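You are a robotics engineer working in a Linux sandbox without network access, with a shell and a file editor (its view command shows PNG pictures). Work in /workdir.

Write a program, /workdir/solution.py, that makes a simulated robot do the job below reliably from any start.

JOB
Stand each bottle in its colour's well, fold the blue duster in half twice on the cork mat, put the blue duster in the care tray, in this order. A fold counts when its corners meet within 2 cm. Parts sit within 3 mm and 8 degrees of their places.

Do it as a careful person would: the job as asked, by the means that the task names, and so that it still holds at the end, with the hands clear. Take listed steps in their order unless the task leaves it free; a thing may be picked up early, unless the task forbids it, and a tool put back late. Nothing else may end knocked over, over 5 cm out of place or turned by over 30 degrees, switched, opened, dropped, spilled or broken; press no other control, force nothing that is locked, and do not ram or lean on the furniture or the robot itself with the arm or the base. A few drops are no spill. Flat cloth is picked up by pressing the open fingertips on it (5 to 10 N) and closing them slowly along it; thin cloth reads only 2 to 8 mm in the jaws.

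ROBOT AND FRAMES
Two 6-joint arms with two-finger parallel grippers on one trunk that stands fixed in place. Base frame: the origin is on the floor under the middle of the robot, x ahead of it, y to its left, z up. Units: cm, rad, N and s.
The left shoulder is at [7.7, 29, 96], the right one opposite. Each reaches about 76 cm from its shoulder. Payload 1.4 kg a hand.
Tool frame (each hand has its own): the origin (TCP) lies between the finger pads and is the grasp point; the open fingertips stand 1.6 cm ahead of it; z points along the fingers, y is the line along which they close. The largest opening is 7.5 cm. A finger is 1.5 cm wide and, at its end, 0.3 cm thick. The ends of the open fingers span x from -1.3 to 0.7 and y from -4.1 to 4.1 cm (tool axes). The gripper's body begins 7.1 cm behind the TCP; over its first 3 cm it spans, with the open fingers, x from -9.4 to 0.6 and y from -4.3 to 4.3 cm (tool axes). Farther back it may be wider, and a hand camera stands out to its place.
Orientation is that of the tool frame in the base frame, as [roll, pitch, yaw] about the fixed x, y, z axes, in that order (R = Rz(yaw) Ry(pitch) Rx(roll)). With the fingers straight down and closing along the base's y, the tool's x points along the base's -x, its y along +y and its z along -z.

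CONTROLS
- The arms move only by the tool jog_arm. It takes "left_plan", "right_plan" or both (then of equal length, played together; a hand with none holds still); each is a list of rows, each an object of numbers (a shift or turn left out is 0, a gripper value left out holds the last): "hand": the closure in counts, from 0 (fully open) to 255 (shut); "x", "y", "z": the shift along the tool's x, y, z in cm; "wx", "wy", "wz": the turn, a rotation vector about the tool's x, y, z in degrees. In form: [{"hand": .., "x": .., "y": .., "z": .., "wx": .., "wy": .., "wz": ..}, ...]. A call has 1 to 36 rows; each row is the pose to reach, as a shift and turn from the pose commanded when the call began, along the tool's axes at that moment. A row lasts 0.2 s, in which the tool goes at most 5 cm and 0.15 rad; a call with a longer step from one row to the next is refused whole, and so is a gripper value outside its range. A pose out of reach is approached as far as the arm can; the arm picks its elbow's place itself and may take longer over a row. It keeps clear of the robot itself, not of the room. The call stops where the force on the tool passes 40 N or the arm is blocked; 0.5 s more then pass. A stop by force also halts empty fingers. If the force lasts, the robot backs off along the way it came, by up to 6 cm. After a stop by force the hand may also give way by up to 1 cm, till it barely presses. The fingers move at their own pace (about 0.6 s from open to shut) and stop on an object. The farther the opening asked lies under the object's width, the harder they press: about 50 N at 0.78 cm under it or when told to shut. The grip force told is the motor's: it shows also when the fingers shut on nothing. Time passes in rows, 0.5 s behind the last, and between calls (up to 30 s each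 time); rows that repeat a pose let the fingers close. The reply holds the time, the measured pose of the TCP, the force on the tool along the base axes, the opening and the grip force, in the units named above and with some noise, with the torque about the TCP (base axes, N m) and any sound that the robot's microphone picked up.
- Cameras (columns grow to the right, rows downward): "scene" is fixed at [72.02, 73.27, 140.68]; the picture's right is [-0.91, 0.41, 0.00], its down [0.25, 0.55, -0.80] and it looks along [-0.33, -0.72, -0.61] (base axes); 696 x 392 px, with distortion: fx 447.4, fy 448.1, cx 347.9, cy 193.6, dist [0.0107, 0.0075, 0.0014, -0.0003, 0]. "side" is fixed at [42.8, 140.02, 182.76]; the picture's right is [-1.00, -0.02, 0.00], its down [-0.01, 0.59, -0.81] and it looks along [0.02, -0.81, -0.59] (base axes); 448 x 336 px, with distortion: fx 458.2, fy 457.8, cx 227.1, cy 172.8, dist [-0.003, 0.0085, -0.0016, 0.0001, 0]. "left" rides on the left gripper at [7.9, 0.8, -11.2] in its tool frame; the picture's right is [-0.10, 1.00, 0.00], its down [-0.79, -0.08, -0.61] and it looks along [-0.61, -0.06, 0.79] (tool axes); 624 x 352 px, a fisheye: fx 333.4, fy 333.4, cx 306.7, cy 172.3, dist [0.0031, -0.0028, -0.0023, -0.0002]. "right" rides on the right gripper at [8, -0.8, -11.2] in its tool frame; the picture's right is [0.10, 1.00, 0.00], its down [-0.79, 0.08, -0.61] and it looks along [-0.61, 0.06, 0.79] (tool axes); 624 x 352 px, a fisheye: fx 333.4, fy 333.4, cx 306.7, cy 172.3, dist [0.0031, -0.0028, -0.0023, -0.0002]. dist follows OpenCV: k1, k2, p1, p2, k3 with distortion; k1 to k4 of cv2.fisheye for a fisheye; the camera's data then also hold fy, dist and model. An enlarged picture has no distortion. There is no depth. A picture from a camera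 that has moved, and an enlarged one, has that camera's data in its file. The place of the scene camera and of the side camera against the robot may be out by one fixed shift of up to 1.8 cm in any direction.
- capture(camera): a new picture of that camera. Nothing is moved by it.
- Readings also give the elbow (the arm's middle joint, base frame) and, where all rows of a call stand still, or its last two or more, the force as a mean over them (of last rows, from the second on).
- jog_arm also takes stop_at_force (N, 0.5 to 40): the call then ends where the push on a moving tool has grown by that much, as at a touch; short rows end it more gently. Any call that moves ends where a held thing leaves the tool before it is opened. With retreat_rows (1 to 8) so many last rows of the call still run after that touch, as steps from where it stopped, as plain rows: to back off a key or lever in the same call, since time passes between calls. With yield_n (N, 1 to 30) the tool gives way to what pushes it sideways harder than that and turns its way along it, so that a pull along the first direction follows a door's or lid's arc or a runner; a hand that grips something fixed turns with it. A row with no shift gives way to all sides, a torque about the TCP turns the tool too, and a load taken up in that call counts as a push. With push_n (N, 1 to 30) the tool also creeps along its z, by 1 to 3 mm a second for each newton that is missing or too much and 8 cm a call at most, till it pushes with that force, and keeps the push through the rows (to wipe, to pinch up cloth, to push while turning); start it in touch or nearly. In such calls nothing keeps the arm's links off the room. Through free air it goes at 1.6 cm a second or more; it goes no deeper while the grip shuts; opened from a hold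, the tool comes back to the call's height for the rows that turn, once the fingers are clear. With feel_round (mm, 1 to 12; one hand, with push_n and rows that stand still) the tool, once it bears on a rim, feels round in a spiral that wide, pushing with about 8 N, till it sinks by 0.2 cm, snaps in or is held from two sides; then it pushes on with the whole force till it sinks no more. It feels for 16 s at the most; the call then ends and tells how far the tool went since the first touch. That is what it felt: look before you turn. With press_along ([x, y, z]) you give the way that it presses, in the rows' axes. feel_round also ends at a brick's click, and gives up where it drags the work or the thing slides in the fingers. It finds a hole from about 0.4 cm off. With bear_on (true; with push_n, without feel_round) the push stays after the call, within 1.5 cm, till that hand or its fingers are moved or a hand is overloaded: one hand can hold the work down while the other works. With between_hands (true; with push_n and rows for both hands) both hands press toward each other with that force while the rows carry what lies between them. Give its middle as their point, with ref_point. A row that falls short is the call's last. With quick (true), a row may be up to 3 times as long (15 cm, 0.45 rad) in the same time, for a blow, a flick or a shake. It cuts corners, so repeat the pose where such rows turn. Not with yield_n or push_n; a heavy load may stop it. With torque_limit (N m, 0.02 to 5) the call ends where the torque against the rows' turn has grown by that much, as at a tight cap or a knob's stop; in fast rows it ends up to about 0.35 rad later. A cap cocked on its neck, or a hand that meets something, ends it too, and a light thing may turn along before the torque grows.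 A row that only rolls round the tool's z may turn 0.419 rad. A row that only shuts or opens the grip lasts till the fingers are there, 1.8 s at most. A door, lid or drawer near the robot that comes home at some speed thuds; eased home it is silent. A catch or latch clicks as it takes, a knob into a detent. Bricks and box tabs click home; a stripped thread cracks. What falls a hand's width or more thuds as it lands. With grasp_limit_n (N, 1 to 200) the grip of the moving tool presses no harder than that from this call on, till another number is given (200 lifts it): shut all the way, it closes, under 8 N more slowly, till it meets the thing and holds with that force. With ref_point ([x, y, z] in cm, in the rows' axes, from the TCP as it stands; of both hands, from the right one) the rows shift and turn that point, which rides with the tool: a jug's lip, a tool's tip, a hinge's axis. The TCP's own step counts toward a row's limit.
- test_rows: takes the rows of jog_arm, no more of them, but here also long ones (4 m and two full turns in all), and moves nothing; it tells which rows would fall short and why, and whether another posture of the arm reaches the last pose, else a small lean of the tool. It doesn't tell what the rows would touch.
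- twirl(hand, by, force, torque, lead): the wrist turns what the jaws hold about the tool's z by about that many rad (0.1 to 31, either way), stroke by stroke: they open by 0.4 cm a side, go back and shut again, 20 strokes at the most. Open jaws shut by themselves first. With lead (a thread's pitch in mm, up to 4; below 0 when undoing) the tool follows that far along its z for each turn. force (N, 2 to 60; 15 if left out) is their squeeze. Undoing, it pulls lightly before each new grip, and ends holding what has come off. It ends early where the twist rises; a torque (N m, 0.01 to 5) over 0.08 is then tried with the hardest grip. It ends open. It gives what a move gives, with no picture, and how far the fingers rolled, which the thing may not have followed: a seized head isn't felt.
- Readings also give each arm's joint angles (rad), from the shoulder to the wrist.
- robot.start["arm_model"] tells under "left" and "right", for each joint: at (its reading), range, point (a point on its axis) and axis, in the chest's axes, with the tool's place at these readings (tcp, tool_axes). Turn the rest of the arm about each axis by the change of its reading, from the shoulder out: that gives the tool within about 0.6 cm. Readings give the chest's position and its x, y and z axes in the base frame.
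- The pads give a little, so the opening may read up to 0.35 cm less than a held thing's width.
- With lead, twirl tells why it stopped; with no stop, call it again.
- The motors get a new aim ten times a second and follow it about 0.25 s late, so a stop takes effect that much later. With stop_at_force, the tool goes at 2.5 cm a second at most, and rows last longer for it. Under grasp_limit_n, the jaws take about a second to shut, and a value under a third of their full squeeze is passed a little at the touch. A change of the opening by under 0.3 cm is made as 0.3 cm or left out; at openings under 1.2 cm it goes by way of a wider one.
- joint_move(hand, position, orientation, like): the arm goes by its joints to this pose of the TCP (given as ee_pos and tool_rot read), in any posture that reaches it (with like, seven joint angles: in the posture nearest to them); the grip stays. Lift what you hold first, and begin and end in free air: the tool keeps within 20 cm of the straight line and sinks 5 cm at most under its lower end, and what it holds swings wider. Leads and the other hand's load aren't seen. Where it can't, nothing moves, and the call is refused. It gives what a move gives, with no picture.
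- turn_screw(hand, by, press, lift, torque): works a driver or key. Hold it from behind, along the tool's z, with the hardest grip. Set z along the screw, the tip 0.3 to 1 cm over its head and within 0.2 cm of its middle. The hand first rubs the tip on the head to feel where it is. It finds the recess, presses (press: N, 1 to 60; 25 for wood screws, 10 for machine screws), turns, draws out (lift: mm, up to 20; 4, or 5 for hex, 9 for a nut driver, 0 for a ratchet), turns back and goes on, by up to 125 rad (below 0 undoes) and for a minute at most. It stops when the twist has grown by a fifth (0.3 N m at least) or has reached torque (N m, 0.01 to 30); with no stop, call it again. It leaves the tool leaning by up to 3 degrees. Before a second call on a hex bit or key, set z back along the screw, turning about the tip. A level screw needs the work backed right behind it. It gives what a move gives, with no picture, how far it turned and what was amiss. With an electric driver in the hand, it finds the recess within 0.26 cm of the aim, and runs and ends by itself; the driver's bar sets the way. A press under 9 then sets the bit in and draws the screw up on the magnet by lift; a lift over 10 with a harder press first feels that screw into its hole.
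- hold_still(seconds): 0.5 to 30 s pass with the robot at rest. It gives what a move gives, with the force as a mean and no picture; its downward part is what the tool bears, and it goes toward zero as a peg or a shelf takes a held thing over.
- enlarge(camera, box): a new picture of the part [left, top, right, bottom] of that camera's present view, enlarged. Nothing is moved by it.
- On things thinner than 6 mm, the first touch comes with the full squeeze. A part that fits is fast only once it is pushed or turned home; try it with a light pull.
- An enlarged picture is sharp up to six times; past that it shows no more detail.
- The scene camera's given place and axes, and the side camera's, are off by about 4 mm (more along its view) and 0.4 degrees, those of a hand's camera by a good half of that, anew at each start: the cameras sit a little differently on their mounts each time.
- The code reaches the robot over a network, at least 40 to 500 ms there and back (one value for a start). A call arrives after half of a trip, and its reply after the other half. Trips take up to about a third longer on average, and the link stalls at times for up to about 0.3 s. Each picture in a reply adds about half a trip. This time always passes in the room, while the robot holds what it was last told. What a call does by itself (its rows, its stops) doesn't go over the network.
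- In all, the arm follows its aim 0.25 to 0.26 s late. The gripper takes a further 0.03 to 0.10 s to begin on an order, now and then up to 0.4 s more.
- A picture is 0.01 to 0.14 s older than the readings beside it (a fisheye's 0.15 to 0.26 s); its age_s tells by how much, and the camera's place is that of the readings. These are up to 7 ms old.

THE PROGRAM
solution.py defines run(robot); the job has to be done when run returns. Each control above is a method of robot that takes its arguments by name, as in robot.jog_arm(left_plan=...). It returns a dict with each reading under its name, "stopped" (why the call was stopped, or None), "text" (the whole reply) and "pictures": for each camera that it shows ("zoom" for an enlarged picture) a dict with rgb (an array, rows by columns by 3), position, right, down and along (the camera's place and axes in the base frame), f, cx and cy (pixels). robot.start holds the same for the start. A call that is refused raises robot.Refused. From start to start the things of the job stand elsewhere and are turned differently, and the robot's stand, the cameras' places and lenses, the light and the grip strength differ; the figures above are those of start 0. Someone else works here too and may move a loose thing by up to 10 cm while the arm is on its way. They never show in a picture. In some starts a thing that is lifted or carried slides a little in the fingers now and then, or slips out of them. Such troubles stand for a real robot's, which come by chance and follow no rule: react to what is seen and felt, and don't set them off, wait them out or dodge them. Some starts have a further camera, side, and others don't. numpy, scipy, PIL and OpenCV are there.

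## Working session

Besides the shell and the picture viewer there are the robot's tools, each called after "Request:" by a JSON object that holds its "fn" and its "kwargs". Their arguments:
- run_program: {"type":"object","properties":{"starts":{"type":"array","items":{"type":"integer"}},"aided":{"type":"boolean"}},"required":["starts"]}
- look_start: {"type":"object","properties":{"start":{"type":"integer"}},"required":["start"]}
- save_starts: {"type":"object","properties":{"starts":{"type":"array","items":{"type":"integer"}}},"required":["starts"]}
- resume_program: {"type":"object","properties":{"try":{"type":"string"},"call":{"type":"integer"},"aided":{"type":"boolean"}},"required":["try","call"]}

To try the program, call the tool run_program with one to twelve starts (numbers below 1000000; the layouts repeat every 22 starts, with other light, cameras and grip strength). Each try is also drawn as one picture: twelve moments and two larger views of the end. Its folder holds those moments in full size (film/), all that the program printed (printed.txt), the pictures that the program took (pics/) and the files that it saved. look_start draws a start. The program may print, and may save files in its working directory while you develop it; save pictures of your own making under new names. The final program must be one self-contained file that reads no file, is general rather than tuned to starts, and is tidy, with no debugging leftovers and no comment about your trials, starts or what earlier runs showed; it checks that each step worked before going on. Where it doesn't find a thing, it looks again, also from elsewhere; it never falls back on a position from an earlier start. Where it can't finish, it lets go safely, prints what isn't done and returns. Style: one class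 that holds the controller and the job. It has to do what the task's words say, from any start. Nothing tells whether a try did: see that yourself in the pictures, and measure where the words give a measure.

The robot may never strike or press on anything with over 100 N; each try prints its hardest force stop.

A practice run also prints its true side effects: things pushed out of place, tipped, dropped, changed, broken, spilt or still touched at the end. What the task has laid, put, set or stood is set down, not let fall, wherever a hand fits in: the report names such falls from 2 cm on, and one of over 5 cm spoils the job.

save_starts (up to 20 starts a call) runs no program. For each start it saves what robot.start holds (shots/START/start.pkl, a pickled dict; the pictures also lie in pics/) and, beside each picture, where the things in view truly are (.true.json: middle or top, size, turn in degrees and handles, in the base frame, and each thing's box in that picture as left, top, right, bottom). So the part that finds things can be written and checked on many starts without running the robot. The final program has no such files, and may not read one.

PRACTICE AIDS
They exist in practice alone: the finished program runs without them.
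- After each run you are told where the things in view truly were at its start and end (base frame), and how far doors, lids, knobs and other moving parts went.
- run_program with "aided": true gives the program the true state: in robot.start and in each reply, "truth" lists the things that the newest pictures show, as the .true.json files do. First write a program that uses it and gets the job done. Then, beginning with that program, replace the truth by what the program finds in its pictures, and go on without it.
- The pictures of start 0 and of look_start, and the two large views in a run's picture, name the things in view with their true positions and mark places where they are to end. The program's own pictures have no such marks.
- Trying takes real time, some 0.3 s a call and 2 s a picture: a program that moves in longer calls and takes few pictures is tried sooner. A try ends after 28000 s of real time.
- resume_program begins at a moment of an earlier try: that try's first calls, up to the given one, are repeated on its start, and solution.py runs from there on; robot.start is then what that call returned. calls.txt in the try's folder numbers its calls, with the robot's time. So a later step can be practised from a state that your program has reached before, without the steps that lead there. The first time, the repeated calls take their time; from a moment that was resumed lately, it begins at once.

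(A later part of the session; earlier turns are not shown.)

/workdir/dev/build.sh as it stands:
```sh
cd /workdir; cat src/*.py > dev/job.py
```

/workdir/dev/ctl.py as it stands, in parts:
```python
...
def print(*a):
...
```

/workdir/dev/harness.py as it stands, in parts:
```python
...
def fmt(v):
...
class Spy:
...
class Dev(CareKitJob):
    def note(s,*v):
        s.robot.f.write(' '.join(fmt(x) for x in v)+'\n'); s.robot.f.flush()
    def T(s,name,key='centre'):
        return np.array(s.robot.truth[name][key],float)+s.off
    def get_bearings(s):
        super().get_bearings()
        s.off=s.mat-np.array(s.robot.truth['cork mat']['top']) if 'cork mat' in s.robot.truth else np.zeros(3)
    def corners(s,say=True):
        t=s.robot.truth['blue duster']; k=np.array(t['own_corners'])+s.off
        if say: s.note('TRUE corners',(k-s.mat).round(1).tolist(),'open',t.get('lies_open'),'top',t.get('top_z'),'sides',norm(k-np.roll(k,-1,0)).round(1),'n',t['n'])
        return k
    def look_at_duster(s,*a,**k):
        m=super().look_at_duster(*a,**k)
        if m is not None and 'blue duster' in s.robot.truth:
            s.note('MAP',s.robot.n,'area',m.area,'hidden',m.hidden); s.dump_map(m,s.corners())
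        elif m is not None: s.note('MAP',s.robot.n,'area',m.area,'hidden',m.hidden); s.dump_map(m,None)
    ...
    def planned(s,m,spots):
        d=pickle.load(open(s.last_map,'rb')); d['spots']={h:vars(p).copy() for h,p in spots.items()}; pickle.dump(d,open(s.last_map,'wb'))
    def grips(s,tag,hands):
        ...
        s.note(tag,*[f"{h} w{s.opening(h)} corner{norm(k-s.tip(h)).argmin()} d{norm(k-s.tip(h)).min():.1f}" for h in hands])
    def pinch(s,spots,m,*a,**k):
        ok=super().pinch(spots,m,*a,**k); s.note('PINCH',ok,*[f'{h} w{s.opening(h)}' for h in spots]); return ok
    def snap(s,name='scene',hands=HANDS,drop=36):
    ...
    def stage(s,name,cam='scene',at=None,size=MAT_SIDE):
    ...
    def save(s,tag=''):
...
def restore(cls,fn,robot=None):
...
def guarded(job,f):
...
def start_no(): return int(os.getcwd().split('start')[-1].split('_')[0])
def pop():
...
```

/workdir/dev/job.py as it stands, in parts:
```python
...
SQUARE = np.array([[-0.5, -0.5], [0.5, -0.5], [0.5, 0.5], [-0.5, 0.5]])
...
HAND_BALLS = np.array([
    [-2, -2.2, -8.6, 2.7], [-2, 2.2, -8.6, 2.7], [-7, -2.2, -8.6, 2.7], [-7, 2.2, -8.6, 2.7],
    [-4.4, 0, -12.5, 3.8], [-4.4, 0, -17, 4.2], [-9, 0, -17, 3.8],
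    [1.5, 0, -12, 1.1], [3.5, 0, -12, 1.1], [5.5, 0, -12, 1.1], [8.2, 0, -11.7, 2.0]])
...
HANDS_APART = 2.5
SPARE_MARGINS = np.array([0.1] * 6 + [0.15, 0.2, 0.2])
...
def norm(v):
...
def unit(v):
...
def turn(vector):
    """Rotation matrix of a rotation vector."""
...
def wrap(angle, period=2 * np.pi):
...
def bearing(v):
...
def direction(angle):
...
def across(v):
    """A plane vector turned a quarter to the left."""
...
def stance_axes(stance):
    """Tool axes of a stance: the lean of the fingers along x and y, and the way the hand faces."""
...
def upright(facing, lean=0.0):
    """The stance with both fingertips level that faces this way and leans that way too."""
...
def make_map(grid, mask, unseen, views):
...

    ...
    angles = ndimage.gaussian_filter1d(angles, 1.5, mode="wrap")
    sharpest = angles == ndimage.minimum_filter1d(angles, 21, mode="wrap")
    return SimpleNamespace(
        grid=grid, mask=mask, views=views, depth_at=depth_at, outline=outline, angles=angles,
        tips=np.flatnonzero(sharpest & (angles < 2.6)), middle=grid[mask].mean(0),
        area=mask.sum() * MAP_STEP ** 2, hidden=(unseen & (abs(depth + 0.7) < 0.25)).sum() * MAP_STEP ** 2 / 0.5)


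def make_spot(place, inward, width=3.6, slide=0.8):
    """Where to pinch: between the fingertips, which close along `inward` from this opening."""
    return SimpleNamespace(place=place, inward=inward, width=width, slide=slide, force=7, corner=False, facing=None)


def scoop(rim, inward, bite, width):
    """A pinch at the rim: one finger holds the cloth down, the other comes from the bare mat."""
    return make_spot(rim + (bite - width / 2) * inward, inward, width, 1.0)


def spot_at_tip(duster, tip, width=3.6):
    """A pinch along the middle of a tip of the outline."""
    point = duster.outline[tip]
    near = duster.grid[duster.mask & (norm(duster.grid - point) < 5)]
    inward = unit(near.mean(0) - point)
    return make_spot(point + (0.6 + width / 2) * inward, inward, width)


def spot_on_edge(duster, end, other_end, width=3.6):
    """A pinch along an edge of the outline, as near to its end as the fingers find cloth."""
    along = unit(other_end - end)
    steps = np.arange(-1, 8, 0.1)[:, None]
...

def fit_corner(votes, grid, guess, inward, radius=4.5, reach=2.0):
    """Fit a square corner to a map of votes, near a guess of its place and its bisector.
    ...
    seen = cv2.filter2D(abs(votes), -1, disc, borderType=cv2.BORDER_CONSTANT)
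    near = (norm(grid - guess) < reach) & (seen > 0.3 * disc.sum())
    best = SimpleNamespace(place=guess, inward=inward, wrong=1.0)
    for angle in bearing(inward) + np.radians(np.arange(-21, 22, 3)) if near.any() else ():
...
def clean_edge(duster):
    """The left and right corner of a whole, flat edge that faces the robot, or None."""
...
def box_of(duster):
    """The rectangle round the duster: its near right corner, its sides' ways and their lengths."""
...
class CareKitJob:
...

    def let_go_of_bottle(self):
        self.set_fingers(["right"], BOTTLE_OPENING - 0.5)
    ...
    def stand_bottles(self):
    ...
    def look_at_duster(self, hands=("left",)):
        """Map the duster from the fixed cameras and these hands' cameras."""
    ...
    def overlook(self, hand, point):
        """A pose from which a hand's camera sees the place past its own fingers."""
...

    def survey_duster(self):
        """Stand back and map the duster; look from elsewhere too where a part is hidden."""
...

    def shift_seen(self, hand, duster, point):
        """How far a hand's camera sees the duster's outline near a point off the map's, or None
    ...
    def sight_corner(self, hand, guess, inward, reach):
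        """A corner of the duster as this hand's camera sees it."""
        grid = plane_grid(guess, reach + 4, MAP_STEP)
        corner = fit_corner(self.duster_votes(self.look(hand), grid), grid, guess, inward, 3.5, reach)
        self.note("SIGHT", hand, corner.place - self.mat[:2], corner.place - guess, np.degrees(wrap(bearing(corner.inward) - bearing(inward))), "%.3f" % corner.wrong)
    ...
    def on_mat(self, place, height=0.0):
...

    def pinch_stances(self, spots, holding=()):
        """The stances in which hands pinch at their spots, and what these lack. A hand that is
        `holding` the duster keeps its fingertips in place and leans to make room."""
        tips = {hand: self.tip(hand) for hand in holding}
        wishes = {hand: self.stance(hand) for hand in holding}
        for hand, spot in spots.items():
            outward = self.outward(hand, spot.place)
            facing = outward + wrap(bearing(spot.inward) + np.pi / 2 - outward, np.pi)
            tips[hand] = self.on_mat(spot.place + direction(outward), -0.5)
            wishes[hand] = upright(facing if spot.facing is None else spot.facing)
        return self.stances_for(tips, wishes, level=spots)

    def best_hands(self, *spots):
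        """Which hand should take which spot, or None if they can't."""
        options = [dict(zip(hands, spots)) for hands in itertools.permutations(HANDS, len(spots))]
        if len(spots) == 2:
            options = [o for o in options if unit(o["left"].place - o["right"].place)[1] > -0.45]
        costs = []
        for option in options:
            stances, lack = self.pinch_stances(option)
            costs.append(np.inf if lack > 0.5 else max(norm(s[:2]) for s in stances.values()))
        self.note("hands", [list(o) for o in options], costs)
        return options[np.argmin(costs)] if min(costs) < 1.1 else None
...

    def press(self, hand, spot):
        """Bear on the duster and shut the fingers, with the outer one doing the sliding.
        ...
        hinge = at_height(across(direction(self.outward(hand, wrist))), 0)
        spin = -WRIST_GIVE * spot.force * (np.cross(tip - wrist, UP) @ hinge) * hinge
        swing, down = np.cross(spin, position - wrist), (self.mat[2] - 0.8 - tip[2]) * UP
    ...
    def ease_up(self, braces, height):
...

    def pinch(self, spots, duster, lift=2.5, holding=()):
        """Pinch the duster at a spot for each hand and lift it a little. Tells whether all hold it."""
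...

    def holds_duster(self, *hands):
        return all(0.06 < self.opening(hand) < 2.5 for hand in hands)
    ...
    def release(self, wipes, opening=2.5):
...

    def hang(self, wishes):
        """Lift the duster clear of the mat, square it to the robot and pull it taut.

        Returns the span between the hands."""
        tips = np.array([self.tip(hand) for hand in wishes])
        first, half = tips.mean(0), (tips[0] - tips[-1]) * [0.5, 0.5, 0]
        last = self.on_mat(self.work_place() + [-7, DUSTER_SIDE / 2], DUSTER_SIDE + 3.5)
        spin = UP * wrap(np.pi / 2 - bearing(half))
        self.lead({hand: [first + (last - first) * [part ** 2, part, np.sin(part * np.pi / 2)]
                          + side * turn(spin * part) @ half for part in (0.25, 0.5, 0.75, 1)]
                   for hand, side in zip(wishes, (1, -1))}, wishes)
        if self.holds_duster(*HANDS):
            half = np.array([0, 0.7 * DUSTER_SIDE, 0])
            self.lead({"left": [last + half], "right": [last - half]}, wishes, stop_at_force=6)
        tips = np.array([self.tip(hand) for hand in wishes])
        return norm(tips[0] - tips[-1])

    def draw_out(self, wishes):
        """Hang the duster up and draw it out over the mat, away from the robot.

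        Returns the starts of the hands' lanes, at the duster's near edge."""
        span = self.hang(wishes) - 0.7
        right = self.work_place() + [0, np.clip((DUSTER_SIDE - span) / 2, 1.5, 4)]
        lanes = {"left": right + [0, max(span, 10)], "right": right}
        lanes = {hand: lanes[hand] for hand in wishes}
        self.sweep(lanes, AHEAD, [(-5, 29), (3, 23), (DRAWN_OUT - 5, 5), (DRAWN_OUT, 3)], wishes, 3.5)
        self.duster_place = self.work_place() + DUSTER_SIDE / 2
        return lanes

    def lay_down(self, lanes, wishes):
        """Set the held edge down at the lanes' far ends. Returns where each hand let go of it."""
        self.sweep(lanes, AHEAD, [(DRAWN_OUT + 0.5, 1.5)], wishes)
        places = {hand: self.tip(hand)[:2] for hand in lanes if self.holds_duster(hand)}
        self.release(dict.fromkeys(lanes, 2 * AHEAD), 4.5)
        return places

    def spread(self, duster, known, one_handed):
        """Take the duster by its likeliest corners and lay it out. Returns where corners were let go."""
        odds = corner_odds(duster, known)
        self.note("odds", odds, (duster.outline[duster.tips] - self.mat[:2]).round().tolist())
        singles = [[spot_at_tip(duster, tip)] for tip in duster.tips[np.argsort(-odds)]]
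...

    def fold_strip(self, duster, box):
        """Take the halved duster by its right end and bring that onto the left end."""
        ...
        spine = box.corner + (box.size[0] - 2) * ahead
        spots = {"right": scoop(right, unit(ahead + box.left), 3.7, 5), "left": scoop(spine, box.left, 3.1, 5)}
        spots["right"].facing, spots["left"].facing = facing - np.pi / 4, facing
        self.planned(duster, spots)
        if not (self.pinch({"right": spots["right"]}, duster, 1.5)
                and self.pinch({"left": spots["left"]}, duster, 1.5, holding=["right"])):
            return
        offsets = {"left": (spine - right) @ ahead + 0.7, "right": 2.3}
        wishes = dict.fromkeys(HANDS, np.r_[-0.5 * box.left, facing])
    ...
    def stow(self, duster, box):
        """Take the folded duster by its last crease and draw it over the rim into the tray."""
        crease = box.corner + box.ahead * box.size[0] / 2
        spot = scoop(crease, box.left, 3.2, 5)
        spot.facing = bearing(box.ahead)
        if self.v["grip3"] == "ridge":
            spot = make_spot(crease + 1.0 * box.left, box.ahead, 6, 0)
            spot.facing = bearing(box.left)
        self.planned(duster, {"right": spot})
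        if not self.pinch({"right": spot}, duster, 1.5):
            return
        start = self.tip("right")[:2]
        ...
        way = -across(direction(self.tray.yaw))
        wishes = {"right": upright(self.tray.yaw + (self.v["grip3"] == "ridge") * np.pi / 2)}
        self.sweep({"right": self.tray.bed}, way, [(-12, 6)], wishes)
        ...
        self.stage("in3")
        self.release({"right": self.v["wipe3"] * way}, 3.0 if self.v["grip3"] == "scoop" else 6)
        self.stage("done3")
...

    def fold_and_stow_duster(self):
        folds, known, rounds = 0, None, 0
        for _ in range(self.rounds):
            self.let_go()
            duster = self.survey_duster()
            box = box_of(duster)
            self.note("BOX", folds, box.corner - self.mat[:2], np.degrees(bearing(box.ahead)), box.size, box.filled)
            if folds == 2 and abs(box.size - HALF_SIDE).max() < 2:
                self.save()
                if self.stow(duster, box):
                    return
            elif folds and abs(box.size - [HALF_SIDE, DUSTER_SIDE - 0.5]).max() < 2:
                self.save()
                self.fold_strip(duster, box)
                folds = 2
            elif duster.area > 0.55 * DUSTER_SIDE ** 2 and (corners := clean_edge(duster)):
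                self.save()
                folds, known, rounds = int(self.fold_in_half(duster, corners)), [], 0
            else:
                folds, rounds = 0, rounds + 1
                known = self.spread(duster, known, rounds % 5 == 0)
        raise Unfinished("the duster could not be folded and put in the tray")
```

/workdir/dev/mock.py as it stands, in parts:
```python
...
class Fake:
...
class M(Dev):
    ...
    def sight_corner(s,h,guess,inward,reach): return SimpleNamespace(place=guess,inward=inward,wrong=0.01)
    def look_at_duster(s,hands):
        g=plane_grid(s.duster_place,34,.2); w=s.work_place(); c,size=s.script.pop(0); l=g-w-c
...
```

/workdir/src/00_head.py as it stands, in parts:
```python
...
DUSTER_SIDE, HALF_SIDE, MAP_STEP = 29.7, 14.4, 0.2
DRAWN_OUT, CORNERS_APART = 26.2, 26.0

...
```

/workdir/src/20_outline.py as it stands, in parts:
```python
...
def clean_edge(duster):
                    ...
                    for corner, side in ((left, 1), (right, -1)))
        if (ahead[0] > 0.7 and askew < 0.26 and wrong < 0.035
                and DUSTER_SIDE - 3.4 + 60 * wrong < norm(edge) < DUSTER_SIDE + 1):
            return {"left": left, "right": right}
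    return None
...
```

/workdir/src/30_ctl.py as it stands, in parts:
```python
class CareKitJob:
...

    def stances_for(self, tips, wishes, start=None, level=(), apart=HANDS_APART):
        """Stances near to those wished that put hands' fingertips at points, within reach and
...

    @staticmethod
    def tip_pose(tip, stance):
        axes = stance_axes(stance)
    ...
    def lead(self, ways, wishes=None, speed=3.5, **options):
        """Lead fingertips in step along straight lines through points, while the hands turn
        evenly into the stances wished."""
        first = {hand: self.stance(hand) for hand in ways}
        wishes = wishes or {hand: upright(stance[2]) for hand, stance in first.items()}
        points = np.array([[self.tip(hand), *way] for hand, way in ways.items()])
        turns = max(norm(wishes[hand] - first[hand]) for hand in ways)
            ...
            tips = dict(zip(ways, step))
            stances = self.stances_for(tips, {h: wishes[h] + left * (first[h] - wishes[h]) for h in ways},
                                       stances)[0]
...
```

View /tmp/s.png

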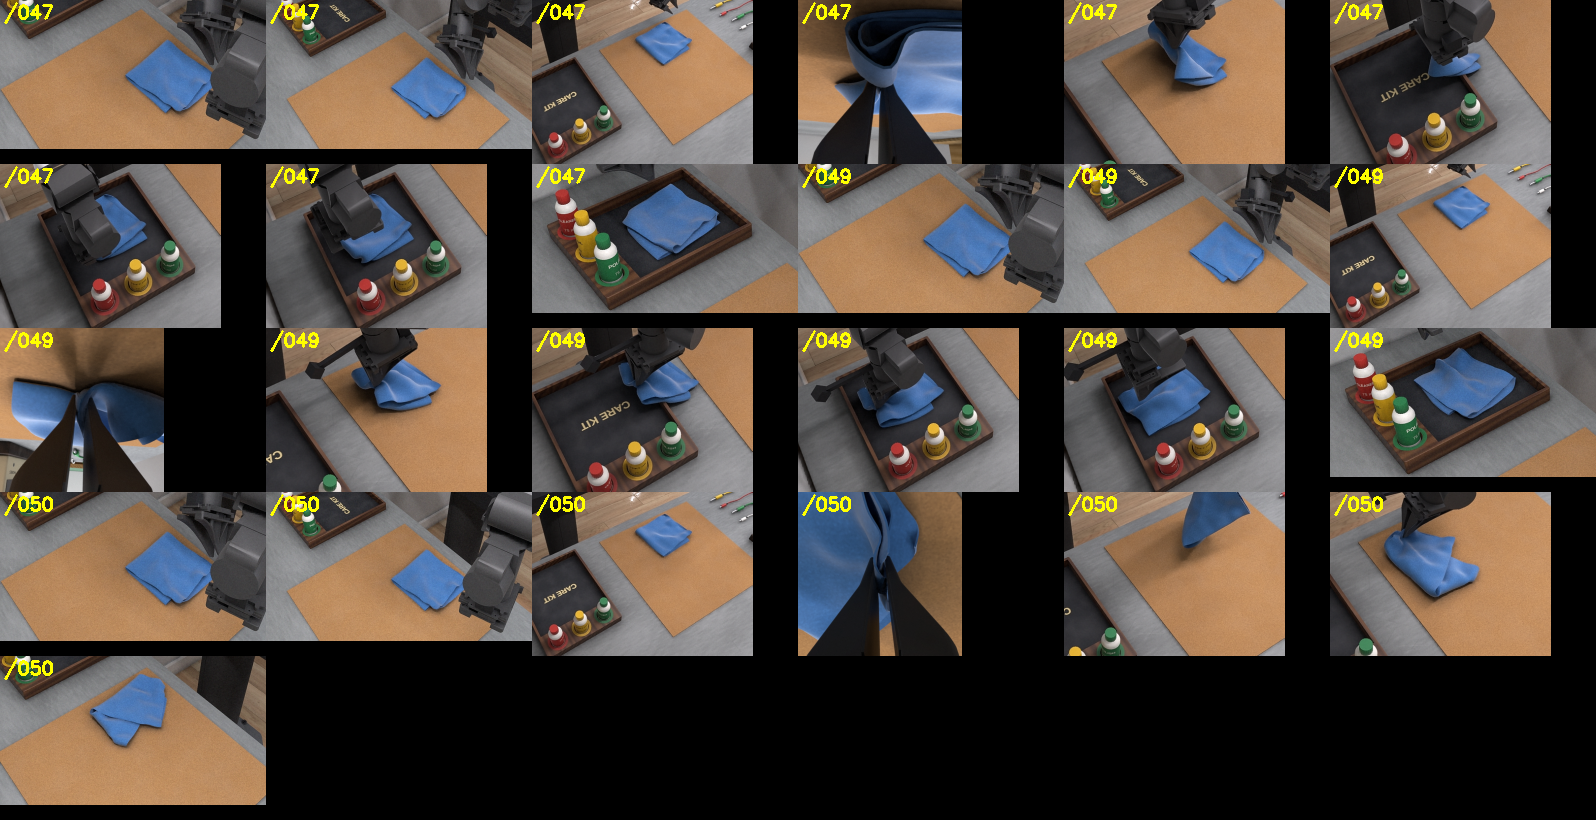

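```bash
cd /workdir; cp -r src /tmp/src_051; python - <<'E'
import re
p='src/20_outline.py'; s=open(p).read()
a=s.index('    sharpest = angles =='); b=s.index('def fit_corner')
s=s[:a]+'''    sharpest = angles == ndimage.minimum_filter1d(angles, 21, mode="wrap")
    hidden = unseen & (abs(depth + 0.7) < 0.25)
    cut_off = ndimage.uniform_filter(1.0 * hidden, 15)[contour[::-1, 0, 1], contour[::-1, 0, 0]] > 0.06
    return SimpleNamespace(
        grid=grid, mask=mask, views=views, depth_at=depth_at, outline=outline, angles=angles,
        tips=np.flatnonzero(sharpest & (angles < 2.6) & ~cut_off), middle=grid[mask].mean(0),
        area=mask.sum() * MAP_STEP ** 2, hidden=hidden.sum() * MAP_STEP ** 2 / 0.5)


def scoop(rim, inward, bite=3.25, width=4.2, facing=None):
    """A pinch at the rim: one finger holds the cloth down, the other comes from the bare mat."""
    return SimpleNamespace(anchor=rim + bite * inward, inward=inward, width=width, facing=facing, slide=1.0)


def spot_at_tip(duster, tip):
    """A pinch along the middle of a tip of the outline."""
    point = duster.outline[tip]
    near = duster.grid[duster.mask & (norm(duster.grid - point) < 5)]
    return scoop(point, unit(near.mean(0) - point), 3.0)


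def tips_by(duster, cost):
    """The tips of the outline, in the order of a cost of their places and of their bluntness."""
    costs = cost(duster.outline[duster.tips]) + 4 * np.maximum(duster.angles[duster.tips] - 1.8, 0)
    return [tip for tip_cost, tip in sorted(zip(costs, duster.tips)) if tip_cost < costs.min() + 6]


'''+s[b:]
s=s.replace('''    near = (norm(grid - guess) < reach) & (seen > 0.3 * disc.sum())
''','''    near = (norm(grid - guess) < reach) & (ndimage.uniform_filter(abs(votes), 13) > 0.8)
''')
open(p,'w').write(s)

p='src/50_duster.py'; s=open(p).read()
a=s.index('    def survey_duster'); b=s.index('    def shift_seen')
s=s[:a]+'''    def survey_duster(self, keeper=None):
        """Stand back and map the duster; look from elsewhere too where a part is hidden.

        The `keeper` is a hand that goes on holding it."""
        free = [hand for hand in HANDS if hand != keeper]
        for attempt, hands in enumerate((free[:1], free[:1], free)):
            place = self.work_place() + [6, DUSTER_SIDE / 2] if keeper else self.duster_place
            self.travel({hand: self.overlook(hand, place) if hand in hands
                         else self.lookout(hand, 0.1) for hand in free}, FULL_OPENING)
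            duster = self.look_at_duster(hands)
            if duster is not None:
                self.duster_place = duster.middle
                if keeper or duster.hidden < 3 or attempt == 2:
                    return duster
        raise Unfinished("the duster was not found")

'''+s[b:]
s=s.replace("inward, 3.5, reach)","inward, 3.0, reach)")
a=s.index('    def pinch_stances'); b=s.index('    def press')
s=s[:a]+'''    def pinch_stances(self, spots, holding=()):
        """The stances in which hands pinch at their spots, or None if there are none. A hand
        that is `holding` the duster keeps its fingertips in place and leans to make room."""
        tips = {hand: self.tip(hand) for hand in holding}
        wishes = {hand: self.stance(hand) for hand in holding}
        for hand, spot in spots.items():
            outward = self.outward(hand, spot.anchor)
            facing = outward + wrap(bearing(spot.inward) + np.pi / 2 - outward, np.pi)
            tips[hand] = self.on_mat(spot.anchor + (direction(outward) - spot.inward), -0.5)
            wishes[hand] = upright(facing if spot.facing is None else spot.facing)
        stances, lack = self.stances_for(tips, wishes, level=spots)
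        self.note("stances", {h: np.degrees(v).round() for h, v in stances.items()}, lack, *[np.degrees(wishes[h][2]) for h in spots])
        fit = all(norm(stances[hand][:2]) < 1.05 and abs(stances[hand][2] - wishes[hand][2]) < 0.85
                  for hand in spots)
        return stances if fit and lack < 0.9 else None

    def hover(self, places, height, stances):
        """Poses that hold hands' fingertips over places on the mat."""
        return {hand: self.tip_pose(self.on_mat(place, height), stances[hand])
                for hand, place in places.items()}

'''+s[b:]
s=s.replace("spot.force","PINCH_FORCE")
a=s.index('    def pinch(self'); b=s.index('    def holds_duster')
s=s[:a]+'''    def pinch(self, spots, stances, duster, lift=2.5):
        """Pinch the duster at a spot for each hand and lift it a little. Tells whether all hold it."""
        for hand in stances.keys() - spots.keys():
            if norm(stances[hand] - self.stance(hand)) > 0.05:
                self.move({hand: [self.tip_pose(self.tip(hand), stances[hand])]})
        places = {}
        for hand, spot in spots.items():
            closing = unit(stance_axes(stances[hand])[:2, 1])
            places[hand] = spot.anchor - closing * np.sign(closing @ spot.inward) * spot.width / 2
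        above = self.stances_for({hand: self.on_mat(places[hand], 7) for hand in spots}, stances, stances)[0]
        self.travel(self.hover(places, 7, above), max(spot.width for spot in spots.values()))
        for hand in spots:
            shift = self.shift_seen(hand, duster, places[hand])
            if shift is None or norm(self.tip(hand)[:2] - places[hand]) > 4:
                return False
            places[hand] += shift
        for height in (2.0, 0.9):
            self.move({hand: [pose] for hand, pose in self.hover(places, height, stances).items()}, speed=2.5)
        if any(norm(self.tip(hand) - self.on_mat(places[hand])) > 3.5 for hand in spots):
            return False
        braces = {}
        for hand, spot in spots.items():
            self.note("tip off", hand, self.tip(hand) - self.on_mat(places[hand]), self.stance(hand))
            braces[hand] = self.press(hand, spot)
            self.note("pressed", hand, self.tip(hand) - self.on_mat(spot.anchor))
        self.ease_up(braces, lift)
        self.note("lifted", *[self.opening(hand) for hand in spots], *[self.tip(h) - self.on_mat(p.anchor) for h, p in spots.items()])
        return self.holds_duster(*spots)

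    def try_pinch(self, spots, duster, lift=2.5, holding=()):
        stances = self.pinch_stances(spots, holding)
        self.planned(duster, spots)
        return stances is not None and self.pinch(spots, stances, duster, lift)

'''+s[b:]
open(p,'w').write(s)

p='src/00_head.py'; s=open(p).read()
s=s.replace("DRAWN_OUT, CORNERS_APART = 26.2, 26.0","DRAWN_OUT, CORNERS_APART, PINCH_FORCE = 26.2, 26.0, 7")
open(p,'w').write(s)

p='src/60_fold.py'; s=open(p).read()
a=s.index('    def hang'); b=s.index('    def fold_strip')
s=s[:a]+'''    def hang(self, wishes):
        """Lift the duster clear of the mat, square it to the robot and pull it taut.

        Returns the span between the hands, or 0 if only one holds it."""
        tips = np.array([self.tip(hand) for hand in wishes])
        first, half = tips.mean(0), (tips[0] - tips[-1]) * [0.5, 0.5, 0]
        last = self.on_mat(self.work_place() + [-6, DUSTER_SIDE / 2], DUSTER_SIDE + 3.5)
        spin = UP * wrap(np.pi / 2 - bearing(half))
        self.lead({hand: [first + (last - first) * [part ** 2, part, np.sin(part * np.pi / 2)]
                          + side * turn(spin * part) @ half for part in (0.25, 0.5, 0.75, 1)]
                   for hand, side in zip(wishes, (1, -1))}, wishes)
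        if self.holds_duster(*HANDS):
            half = np.array([0, 0.7 * DUSTER_SIDE, 0])
            self.lead({"left": [last + half], "right": [last - half]}, wishes, stop_at_force=6)
        return norm(self.tip("left") - self.tip("right")) * self.holds_duster(*HANDS)

    def draw_out(self, wishes):
        """Hang the duster up and draw it out over the mat, away from the robot.

        Returns the starts of the hands' lanes, at the duster's near edge."""
        span = self.hang(wishes) - 0.7
        if idle := [hand for hand in HANDS if not self.holds_duster(hand)]:
            self.travel({hand: self.lookout(hand, 0.1) for hand in idle}, FULL_OPENING)
        right = self.work_place() + [0, np.clip((DUSTER_SIDE - span) / 2, 1.5, 4)]
        lanes = {"left": right + [0, max(span, 12)], "right": right}
        lanes = {hand: lanes[hand] for hand in HANDS if hand not in idle}
        self.sweep(lanes, AHEAD, [(-5.5, 28), (0, 21.5), (14, 8), (21, 3.8), (DRAWN_OUT, 3)], wishes, 3.5)
        self.duster_place = self.work_place() + DUSTER_SIDE / 2
        return lanes

    def take_tip(self, hand, duster, cost, holding):
        """Pinch the best tip of the outline that the hand can reach. Tells whether there was one."""
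        for tip in tips_by(duster, cost)[:3]:
            spots = {hand: spot_at_tip(duster, tip)}
            apart = all(norm(spots[hand].anchor - self.tip(other)[:2]) > 8 for other in holding)
            if stances := apart and self.pinch_stances(spots, holding):
                self.planned(duster, spots)
                self.pinch(spots, stances, duster, 1.5)
                return True
        return False

    def spread(self, duster, keeper):
        """Hang the duster up by two tips and draw it out. Returns the hand that still holds it.

        What hangs lowest and then trails is a corner. The free hand takes that, and the other
        lets go in its turn, till the two hold the ends of one edge."""
        if keeper:
            hand, held = HANDS[keeper == "left"], self.tip(keeper)
            order = keeper, hand
            if (self.take_tip(hand, duster, lambda p: p[:, 0] + 0.15 * abs(p[:, 1] - held[1]), [keeper])
                    and not self.holds_duster(hand)):
                return keeper if self.holds_duster(keeper) else None
        else:
            order = "right", "left"
            for hand, side in zip(order, (1, -1)):
                self.take_tip(hand, duster, lambda p: 0.5 * p[:, 0] + side * p[:, 1],
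                              list(filter(self.holds_duster, HANDS)))
        holders = list(filter(self.holds_duster, HANDS))
        if not holders:
            return None
        spin = wrap(np.pi / 2 - bearing(self.tip("left") - self.tip("right"))) * (len(holders) - 1)
        if len(holders) == 1:
            other = HANDS[holders == ["left"]]
            self.travel({other: self.lookout(other, 0.1)}, FULL_OPENING)
        self.draw_out({hand: upright(np.clip(self.stance(hand)[2] + spin, -1.2, 1.2)) for hand in holders})
        holders = list(filter(self.holds_duster, order))
        self.let_go(holders[:-1])
        return holders[-1] if holders else None

    def fold_in_half(self, duster, corners):
        """Hang the duster by two corners, draw it out, and bring them back onto the other two.

        Tells whether it came to that."""
        sides = dict(zip(HANDS, (1, -1)))
        spots = {hand: scoop(corner.place, corner.inward, facing=bearing(corner.inward) + sides[hand] * np.pi / 2)
                 for hand, corner in corners.items()}
        if not self.try_pinch(spots, duster):
            return False
        wishes = {hand: upright(side * 1.05) for hand, side in sides.items()}
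        lanes = self.draw_out(wishes)
        self.stage("drawn")
        span = norm(lanes["left"] - lanes["right"]) if self.holds_duster(*HANDS) else 0
        if abs(span - CORNERS_APART) > 1.7:
            return False
        self.sweep(lanes, AHEAD, [(21.5, 8), (17, 12.5), (11.5, 9), (4.7, 4.8)], wishes)
        under = {hand: self.sight_corner(hand, lanes[hand] + [-1.5, side * 1.8], unit([1, -side]), 4.0)
                 for hand, side in sides.items()}
        self.stage("hover")
        edge = under["left"].place - under["right"].place
        if not (self.holds_duster(*HANDS) and abs(norm(edge) - DUSTER_SIDE + 0.5) < 1.6
                and max(corner.wrong for corner in under.values()) < 0.06):
            self.sweep(lanes, AHEAD, [(11.5, 9), (17, 12.5), (21.5, 8), (DRAWN_OUT, 3)], wishes)
            return False
        along, middle = unit(edge), under["right"].place + edge / 2
        ahead = -across(along)
        lanes = {hand: middle + side * along * span / 2 for hand, side in sides.items()}
        wishes = {hand: upright(bearing(ahead) + side * np.pi / 4) for hand, side in sides.items()}
        for point in self.v["place1"]:
            self.sweep(lanes, ahead, [point], wishes, 1.5)
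        self.stage("placed")
        self.release({hand: self.v["wipe1"] * unit(side * along - ahead) for hand, side in sides.items()}, self.v["open1"])
        self.duster_place = middle + ahead * DUSTER_SIDE / 4
        return True

'''+s[b:]
s=s.replace('''        spots = {"right": scoop(right, unit(ahead + box.left), 3.7, 5), "left": scoop(spine, box.left, 3.1, 5)}
        spots["right"].facing, spots["left"].facing = facing - np.pi / 4, facing
        self.planned(duster, spots)
        if not (self.pinch({"right": spots["right"]}, duster, 1.5)
                and self.pinch({"left": spots["left"]}, duster, 1.5, holding=["right"])):
            return
''','''        if not (self.try_pinch({"right": scoop(right, unit(ahead + box.left), 3.7, 5, facing - np.pi / 4)}, duster, 1.5)
                and self.try_pinch({"left": scoop(spine, box.left, 3.1, 5, facing)}, duster, 1.5, ["right"])):
            return
''')
s=s.replace('''        crease = box.corner + box.ahead * box.size[0] / 2
        spot = scoop(crease, box.left, 3.2, 5)
        spot.facing = bearing(box.ahead)
        if self.v["grip3"] == "ridge":
            spot = make_spot(crease + 1.0 * box.left, box.ahead, 6, 0)
            spot.facing = bearing(box.left)
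        self.planned(duster, {"right": spot})
        if not self.pinch({"right": spot}, duster, 1.5):
''','''        crease = box.corner + box.ahead * box.size[0] * self.v["part3"]
        if not self.try_pinch({"right": scoop(crease, box.left, self.v["bite3"], 5, bearing(box.ahead))}, duster, 1.5):
''')
s=s.replace('''upright(self.tray.yaw + (self.v["grip3"] == "ridge") * np.pi / 2)''','upright(self.tray.yaw)')
s=s.replace('''3.0 if self.v["grip3"] == "scoop" else 6''','3.0')
a=s.index('    def fold_and_stow_duster')
s=s[:a]+'''    def fold_and_stow_duster(self):
        folds, keeper = 0, None
        for _ in range(self.rounds):
            if not keeper:
                self.let_go(HANDS)
            duster = self.survey_duster(keeper)
            box = box_of(duster)
            self.note("BOX", folds, keeper, box.corner - self.mat[:2], np.degrees(bearing(box.ahead)), box.size, box.filled)
            if folds == 2 and abs(box.size - HALF_SIDE).max() < 2.5:
                self.save()
                if self.stow(duster, box):
                    return
            elif folds and abs(box.size - [HALF_SIDE, DUSTER_SIDE - 0.5]).max() < 2:
                self.save()
                self.fold_strip(duster, box)
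                folds = 2
            elif not folds and (corners := clean_edge(duster)):
                self.let_go(HANDS)
                self.save()
                folds, keeper = int(self.fold_in_half(duster, corners)), None
            else:
                folds, keeper = 0, self.spread(duster, keeper)
        raise Unfinished("the duster could not be folded and put in the tray")
'''
open(p,'w').write(s)

p='src/50_duster.py'; s=open(p).read()
a=s.index('    def let_go')
s=s[:a]+'''    def let_go(self, hands):
        """Set down what these hands may hold of the duster, open them and lift them clear."""
        holders = [hand for hand in hands if self.holds_duster(hand)]
        self.sweep({hand: self.tip(hand)[:2] for hand in holders}, AHEAD, [(0, 1.5)], None)
        if low := [hand for hand in hands if self.tip(hand)[2] < self.mat[2] + 5]:
            self.release({hand: 2 * AHEAD * (hand in holders) for hand in low}, 4.5)

'''
open(p,'w').write(s)
p='src/30_ctl.py'; s=open(p).read()
s=s.replace('''        evenly into the stances wished."""
''','''        evenly into the stances wished."""
        if not ways:
            return None
''')
open(p,'w').write(s)

p='dev/harness.py'; s=open(p).read()
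s=s.replace("d['spots']={h:vars(p).copy() for h,p in spots.items()}","d['spots']={**d.get('spots',{}),**{h:dict(vars(p),place=p.anchor-p.inward*p.width/2) for h,p in spots.items()}}")
s=s.replace("def pinch(s,spots,m,*a,**k):\n        ok=super().pinch(spots,m,*a,**k)","def pinch(s,spots,*a,**k):\n        ok=super().pinch(spots,*a,**k)")
open(p,'w').write(s)
E
sh dev/build.sh; grep -n "make_spot\|best_hands\|lay_down\|reach_over" dev/job.py; ls runs/018_*/ck* | head -20
```

```text
runs/018_start12/ck181.pkl
runs/018_start12/ck211.pkl
runs/018_start12/ck231.pkl
runs/018_start12/ck251.pkl
runs/018_start12/ck74.pkl
runs/018_start13/ck79.pkl
runs/018_start14/ck66.pkl
runs/018_start20/ck69.pkl
runs/018_start21/ck69.pkl
runs/018_start3/ck177.pkl
runs/018_start3/ck207.pkl
runs/018_start3/ck228.pkl
runs/018_start3/ck248.pkl
runs/018_start3/ck67.pkl
runs/018_start4/ck153.pkl
runs/018_start4/ck183.pkl
runs/018_start4/ck203.pkl
runs/018_start4/ck223.pkl
runs/018_start4/ck73.pkl
runs/018_start9/ck178.pkl
```

```bash
cd /workdir; python - <<'E'
p='src/60_fold.py'; s=open(p).read()
s=s.replace('''            if (self.take_tip(hand, duster, lambda p: p[:, 0] + 0.15 * abs(p[:, 1] - held[1]), [keeper])
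                    and not self.holds_duster(hand)):
                return keeper if self.holds_duster(keeper) else None
''','''            for again in (False, True):
                duster = self.survey_duster(keeper) if again else duster
                if (not self.take_tip(hand, duster, lambda p: p[:, 0] + 0.15 * abs(p[:, 1] - held[1]), [keeper])
                        or self.holds_duster(hand)):
                    break
''')
open(p,'w').write(s)
p='src/20_outline.py'; s=open(p).read()
s=s.replace("if (ahead[0] > 0.7 and askew < 0.26 and wrong < 0.035\n","if (ahead[0] > 0.7 and askew < 0.26 and wrong < 0.035\n                and np.ptp(duster.outline @ ahead) > 0.65 * DUSTER_SIDE\n")
open(p,'w').write(s)
p='dev/mock.py'; s=open(p).read()
a=s.index('    def look_at_duster')
s=s[:a]+'''    def note(s,*v):
        if v[0] in('stances','BOX'): print('      ',*[fmt(x) for x in v])
    def look_at_duster(s,hands):
        g=plane_grid(s.duster_place,34,.2); w=s.work_place(); P=s.script.pop(0)
        if len(P)==2: c,size=P; P=np.array(c)+(SQUARE+.5)*size
        mask=cv2.fillPoly(np.zeros(g.shape[:2],np.uint8),[((np.array(P)+w-g[0,0])/.2).round().astype(np.int32)],1)>0
        return make_map(g,mask,mask&False,[])
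def dry(v,ck='018_start4',mat=None):
    j=restore(M,sorted(glob.glob(f'/workdir/runs/{ck}/ck*'),key=lambda f:int(f.split('ck')[-1][:-4]))[0]); j.robot=Fake(j.state); j.v=v; j.rounds=9
    if mat is not None:
        d=np.array(mat)-j.mat[:2]; j.mat[:2]+=d; j.tray.bed+=d; j.tray.middle+=d; j.duster_place=j.mat[:2].copy()
        for b in j.bottles.values(): b[:2]+=d
    j.script=[[(20,8),(14,17),(20,27),(25,17)],[(2,14),(20,-2),(27,3),(27,27),(20,30)],[(-2,0),(28,0),(28,25),(1,25)],[(-2,29.3),(28,29.3),(28,4),(1,4)],((-2,0),(26,29.2)),((0,0),(14.4,29.3)),((0,15),(14.4,14.3)),((-6,-26),(14.4,14.3))]
    t=time.time(); j.fold_and_stow_duster(); print('sim',j.robot.t,'cpu',time.time()-t)
'''
open(p,'w').write(s)
E
cat > /tmp/batch.py <<'E'
import sys; sys.path.insert(0,'/workdir/dev')
from harness import *
def variant(st):
    v=dict(place1=[(3.3,2.8)],wipe1=4.0,open1=2.5,place2=(3.3,3.2),part3=0.5,bite3=3.2,end3=5.5,wipe3=2.0)
    if st%2: v.update(place1=[(2.6,2.2),(2.4,1.0)],wipe1=0.,open1=4.5)
    if st%4>=2: v.update(part3=0.33)
    return v
def run(robot):
    j=Dev(Spy(robot)); st=start_no(); j.rounds=10; j.v=variant(st); j.note('VARIANT',j.v)
    def f():
        j.get_bearings()
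        try: j.stand_bottles()
        except Unfinished as e: j.note('BOTTLES',str(e)); return
        j.fold_and_stow_duster()
    guarded(j,f)
E
sh dev/build.sh; cd dev; cp /tmp/batch.py b.py; python - <<'E'
from mock import *
from b import variant
dry(variant(0),mat=(58,22.5))
dry(variant(1),mat=(43,12.5))
E
```

```text
       BOX 0 None [-7.61 -5.55] -30.96 [ 9.7  13.91] 0.80
       stances {right: [40. 30. 37.]} 0.92 2.26
       stances {left: [12. -1. -3.]} 0.00 -2.55
       BOX 0 left [ -0.99 -23.13] 41.63 [24.86 24.2 ] 0.82
       stances {left: [ 41. -20.  -1.], right: [ 4. 32. 83.]} 0.02 90.00
       BOX 0 right [-20.68 -19.62] 0.00 [29. 25.] 1.00
       stances {right: [33. 39. 72.], left: [ 14. -15. -47.]} 0.02 -48.36
       BOX 0 left [-20.68 -15.62] 0.00 [29.  25.2] 1.00
       stances {left: [ 18.   0. -72.], right: [25. 46. 62.]} 1.67 48.11
       BOX 0 left [-21.68 -19.62] 0.00 [26.  29.2] 1.01
       stances {left: [ 0.  0. 45.], right: [  0.   0. -45.]} 0.00 44.77 -45.00
   drawn 125 [6.5 8.3 3. ] [  6.5 -18.    3. ] [20.  2. 63.] [ 34.  15. -67.]
   hover 129 [-15.    8.3   4.8] [-15.  -18.    4.8] [ 0. -0. 60.] [  0.   0. -60.]
   placed 130 [-17.9   8.3   2.8] [-17.9 -18.    2.8] [ 0. -0. 45.] [  0.   0. -45.]
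       BOX 1 None [-19.8  -19.62] 0.00 [14.4 29.2] 1.02
       stances {right: [  0.   0. -45.]} 0.00 -45.00
       stances {right: [ 23.  21. -59.], left: [  9.  -2. -14.]} 0.02 0.00
     tight: margin 0.22 gap 0.9 ['fold_strip', 'try_pinch', 'pinch', 'pinch']
     tight: margin 0.23 gap 0.4 ['fold_strip', 'try_pinch', 'pinch', 'pinch']
   apex 160 [-6.7 -7.9 13. ] [-17.5  -7.2  13. ] [  1. -22.  -9.] [ 16.   9. -38.]
   hover2 162 [-6.7  1.1  5.7] [-17.5   1.8   5.7] [ -1. -29.  -0.] [ 31.  20. -10.]
   placed2 164 [-6.7  5.8  3.2] [-17.5   6.5   3.2] [  0. -29.   0.] [ 35.  28. -11.]
       BOX 2 None [-19.78  -4.65] 0.00 [14.4 14.2] 1.03
       stances {right: [43. 16. 20.]} 0.01 0.00
   lifted3 184 [-31.1   4.8  27.4] [-12.6 -10.5   6. ] [10. -1. -7.] [43. 16. 20.]
   in3 189 [-31.1   4.8  27.4] [ -9.  -48.    2.2] [10. -1. -7.] [ 0. -0. -0.]
   done3 191 [-31.1   4.8  27.4] [ -9.  -50.4   8.2] [10. -1. -7.] [ 0. -0. -0.]
sim 191.00000000000009 cpu 6.638608694076538
       BOX 0 None [ 3.19 -5.55] -30.96 [ 9.7  13.91] 0.80
       stances {right: [28.  4.  7.]} 0.01 2.26
       stances {right: [30.  6.  7.], left: [ 6. -0. -1.]} 0.00 -2.55
     tight: margin 0.21 gap 1.1 ['take_tip', 'pinch', 'pinch', 'travel']
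     tight: margin 0.27 gap 1.3 ['spread', 'take_tip', 'pinch', 'pinch']
     tight: margin 0.28 gap 1.4 ['spread', 'take_tip', 'pinch', 'pinch']
       BOX 0 left [  9.75 -23.13] 41.63 [24.86 24.2 ] 0.82
       stances {left: [20. -5. -0.], right: [-0.  5. 90.]} 0.00 90.00
       BOX 0 right [ -9.94 -19.62] 0.00 [29. 25.] 1.00
       stances {right: [23. 18. 71.], left: [  6.  -7. -48.]} 0.01 -48.36
     tight: margin 0.36 gap 1.3 ['take_tip', 'pinch', 'pinch', 'travel']
     tight: margin 0.83 gap 1.2 ['spread', 'take_tip', 'pinch', 'pinch']
     tight: margin 0.86 gap 1.8 ['spread', 'take_tip', 'pinch', 'pinch']
       BOX 0 left [ -9.94 -15.62] 0.00 [29.  25.2] 1.00
       stances {left: [ 13.  -5. -70.], right: [18. 19. 46.]} 0.00 48.11
     tight: margin 0.31 gap -0.6 ['take_tip', 'pinch', 'pinch', 'travel']
     tight: margin 0.20 gap 0.8 ['spread', 'take_tip', 'pinch', 'pinch']
     tight: margin 0.22 gap 1.8 ['spread', 'take_tip', 'pinch', 'pinch']
       BOX 0 right [-10.94 -19.62] 0.00 [26.  29.2] 1.01
       stances {left: [ 0.  0. 45.], right: [  0.   0. -45.]} 0.00 44.77 -45.00
   drawn 153 [17.2  8.4  3. ] [ 17.2 -18.    3. ] [10. -1. 62.] [ 18.   6. -63.]
   hover 157 [-4.3  8.4  4.8] [ -4.3 -18.    4.8] [ 0. -0. 60.] [  0.   0. -60.]
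   placed 159 [-8.1  8.4  1. ] [ -8.1 -18.    1. ] [ 0. -0. 45.] [  0.   0. -45.]
       BOX 1 None [ -9.07 -19.62] 0.00 [14.4 29.2] 1.02
       stances {right: [  0.   0. -45.]} 0.00 -45.00
       stances {right: [ 21.  15. -63.], left: [15. -2. -7.]} 0.02 0.00
     tight: margin 0.15 gap 0.7 ['fold_strip', 'try_pinch', 'pinch', 'pinch']
     tight: margin 0.16 gap 0.7 ['fold_strip', 'try_pinch', 'pinch', 'pinch']
   apex 189 [ 4.  -7.9 13. ] [-6.8 -7.2 13. ] [  4. -24.  -6.] [  8.   3. -40.]
   hover2 191 [4.  1.1 5.7] [-6.8  1.8  5.7] [ -4. -27.   2.] [16.  2. -9.]
   placed2 192 [4.  5.8 3.2] [-6.8  6.5  3.2] [ -8. -27.   0.] [23.  7. -6.]
       BOX 2 None [-9.04 -4.65] 0.00 [14.4 14.2] 1.03
       stances {right: [18.  1.  2.]} 0.01 0.00
   lifted3 212 [-18.5   9.6  27.4] [ -1.8 -10.5   6. ] [  9.  -4. -23.] [18.  1.  2.]
   in3 217 [-18.5   9.6  27.4] [ -9.  -48.    2.2] [  9.  -4. -23.] [-0. -0. -0.]
   done3 219 [-18.5   9.6  27.4] [ -9.  -50.4   8.2] [  9.  -4. -23.] [-0. -0. -0.]
sim 219.30000000000018 cpu 7.240865707397461
```

```bash
cd /workdir; python - <<'E'
p='src/30_ctl.py'; s=open(p).read()
a=s.index('    def stances_for'); b=s.index('    @staticmethod\n    def tip_pose')
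s=s[:a]+'''    def stances_for(self, places, wishes, start=None, level=()):
        """Stances near to those wished that put hands' fingertips at each of these sets of points,
        within reach and clear of each other and the room, and what they lack of that.

        A hand without a point stays where it is. A `level` one has both fingertips equally high."""
        hands = list(places[0])
        still = {hand: self.pose(hand) for hand in HANDS if hand not in hands}

        def misfit(x):
            stances, soft, hard = dict(zip(hands, x.reshape(-1, 3))), [], []
            for hand, stance in stances.items():
                soft += [*(stance - wishes[hand]), 20 * (hand in level) * stance_axes(stance)[2, 1]]
            for tips in places:
                poses = {hand: self.tip_pose(tips[hand], stances[hand]) for hand in hands}
                for hand, (position, axes) in poses.items():
                    hard += [*(25 * (SPARE_MARGINS - self.margins(hand, (position, axes)))),
                             1.2 - self.clearance(position + HAND_BALLS[:, :3] @ axes.T, HAND_BALLS[:, 3])]
                hard += list(HANDS_APART - self.gaps(poses | still))
            return np.r_[soft, np.maximum(hard, 0)]

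        guesses = [[start[hand]] if start else
                   [wishes[hand] + np.r_[lean * direction(self.outward(hand, tip)), 0] for lean in (0, 0.7)]
                   for hand, tip in places[0].items()]
        fit = min((least_squares(misfit, np.concatenate(guess), x_scale=0.3, ftol=1e-3, xtol=1e-3, max_nfev=30)
                   for guess in itertools.product(*guesses)), key=lambda fit: fit.cost)
        return dict(zip(hands, fit.x.reshape(-1, 3))), fit.fun[4 * len(hands):].max()

'''+s[b:]
s=s.replace("stances = self.stances_for(tips, {h:","stances = self.stances_for([tips], {h:")
open(p,'w').write(s)
p='src/50_duster.py'; s=open(p).read()
s=s.replace('''        tips = {hand: self.tip(hand) for hand in holding}
        wishes = {hand: self.stance(hand) for hand in holding}
''','''        places = [{hand: self.tip(hand) for hand in holding} for _ in range(2)]
        wishes = {hand: self.stance(hand) for hand in holding}
''')
s=s.replace('''            tips[hand] = self.on_mat(spot.anchor + (direction(outward) - spot.inward), -0.5)
''','''            places[0][hand] = self.on_mat(spot.anchor - spot.inward * spot.width / 2, 1.5)
            places[1][hand] = self.on_mat(spot.anchor + 0.5 * direction(outward), -0.5)
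''')
s=s.replace("self.stances_for(tips, wishes, level=spots)","self.stances_for(places, wishes, level=spots)")
s=s.replace("self.stances_for({hand: self.on_mat(places[hand], 7) for hand in spots}, stances, stances)","self.stances_for([{hand: self.on_mat(places[hand], 7) for hand in spots}], stances, stances)")
open(p,'w').write(s)
E
sh dev/build.sh; cd dev;  python - <<'E' | grep -v "^   [a-z]"
from mock import *
from b import variant
for m in (58,22.5),(43,12.5),(53,17.5):
    dry(variant(0),mat=m)
E
```

```text
       BOX 0 None [-7.61 -5.55] -30.96 [ 9.7  13.91] 0.80
       stances {right: [40. 31. 37.]} 1.00 2.26
       stances {left: [11. -0. -3.]} 0.00 -2.55
       BOX 0 left [ -0.99 -23.13] 41.63 [24.86 24.2 ] 0.82
       stances {left: [ 25. -18. -12.], right: [ 4. 33. 84.]} 0.00 90.00
       BOX 0 right [-20.68 -19.62] 0.00 [29. 25.] 1.00
       stances {right: [33. 39. 72.], left: [ 13. -15. -48.]} 0.02 -48.36
       BOX 0 left [-20.68 -15.62] 0.00 [29.  25.2] 1.00
       stances {left: [ 18.  -1. -72.], right: [24. 44. 61.]} 1.14 48.11
       BOX 0 left [-21.68 -19.62] 0.00 [26.  29.2] 1.01
       stances {left: [ 0.  0. 45.], right: [  0.   0. -45.]} 0.00 44.77 -45.00
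       BOX 1 None [-19.8  -19.62] 0.00 [14.4 29.2] 1.02
       stances {right: [  0.   0. -45.]} 0.00 -45.00
       stances {right: [  0.  38. -48.], left: [ 12. -10. -39.]} 0.29 0.00
     tight: margin 0.70 gap 1.4 ['fold_strip', 'try_pinch', 'pinch', 'pinch']
     tight: margin 0.72 gap 1.7 ['fold_strip', 'try_pinch', 'pinch', 'pinch']
       BOX 2 None [-19.78  -4.65] 0.00 [14.4 14.2] 1.03
       stances {right: [43. 17. 21.]} 0.01 0.00
sim 191.4000000000001 cpu 12.054186582565308
       BOX 0 None [ 3.19 -5.55] -30.96 [ 9.7  13.91] 0.80
       stances {right: [29.  4.  8.]} 0.01 2.26
       stances {right: [31.  9.  7.], left: [5. 0. 0.]} 0.00 -2.55
       BOX 0 left [  9.75 -23.13] 41.63 [24.86 24.2 ] 0.82
       stances {left: [21. -4. -0.], right: [-0.  5. 91.]} 0.00 90.00
       BOX 0 right [ -9.94 -19.62] 0.00 [29. 25.] 1.00
       stances {right: [25. 22. 71.], left: [  6.  -7. -48.]} 0.01 -48.36
       BOX 0 left [ -9.94 -15.62] 0.00 [29.  25.2] 1.00
       stances {left: [ 19.  -6. -72.], right: [16. 19. 49.]} 0.01 48.11
     tight: margin 0.15 gap -1.8 ['take_tip', 'pinch', 'pinch', 'travel']
       BOX 0 right [-10.94 -19.62] 0.00 [26.  29.2] 1.01
       stances {left: [ 0.  0. 45.], right: [  0.   0. -45.]} 0.00 44.77 -45.00
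       BOX 1 None [ -9.07 -19.62] 0.00 [14.4 29.2] 1.02
       stances {right: [  0.   0. -45.]} 0.00 -45.00
       stances {right: [ 33.  13. -65.], left: [ 14.  -4. -17.]} 0.07 0.00
     tight: margin 0.21 gap 1.8 ['fold_strip', 'try_pinch', 'pinch', 'pinch']
       BOX 2 None [-9.04 -4.65] 0.00 [14.4 14.2] 1.03
       stances {right: [19.  1.  3.]} 0.01 0.00
sim 220.30000000000015 cpu 15.55567479133606
       BOX 0 None [-6.81 -5.55] -30.96 [ 9.7  13.91] 0.80
       stances {right: [36.  8. 12.]} 0.01 2.26
       stances {right: [36.  8. 12.], left: [ 3. -0. -3.]} 0.00 -2.55
     tight: margin 0.15 gap 0.8 ['take_tip', 'pinch', 'pinch', 'travel']
     tight: margin 0.10 gap 1.9 ['draw_out', 'hang', 'hang', 'lead']
       BOX 0 left [ -0.25 -23.13] 41.63 [24.86 24.2 ] 0.82
       stances {left: [18. -3. -2.], right: [ 0. 16. 89.]} 0.00 90.00
       BOX 0 right [-19.94 -19.62] 0.00 [29. 25.] 1.00
       stances {right: [26. 23. 71.], left: [ 11.  -9. -39.]} 0.03 -48.36
     tight: margin 0.78 gap 1.9 ['spread', 'take_tip', 'pinch', 'pinch']
       BOX 0 left [-19.94 -15.62] 0.00 [29.  25.2] 1.00
       stances {left: [ 10.  -1. -70.], right: [22. 27. 52.]} 0.01 48.11
     tight: margin 0.15 gap -0.3 ['take_tip', 'pinch', 'pinch', 'travel']
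       BOX 0 right [-20.94 -19.62] 0.00 [26.  29.2] 1.01
       stances {left: [ 0.  0. 45.], right: [  0.   0. -45.]} 0.00 44.77 -45.00
       BOX 1 None [-19.07 -19.62] 0.00 [14.4 29.2] 1.02
       stances {right: [  0.   0. -45.]} 0.00 -45.00
       stances {right: [ 12.  33. -58.], left: [ 7. -0. -1.]} 0.03 0.00
       BOX 2 None [-19.04  -4.65] 0.00 [14.4 14.2] 1.03
       stances {right: [30.  6. 11.]} 0.01 0.00
sim 216.70000000000013 cpu 13.606542587280273
```

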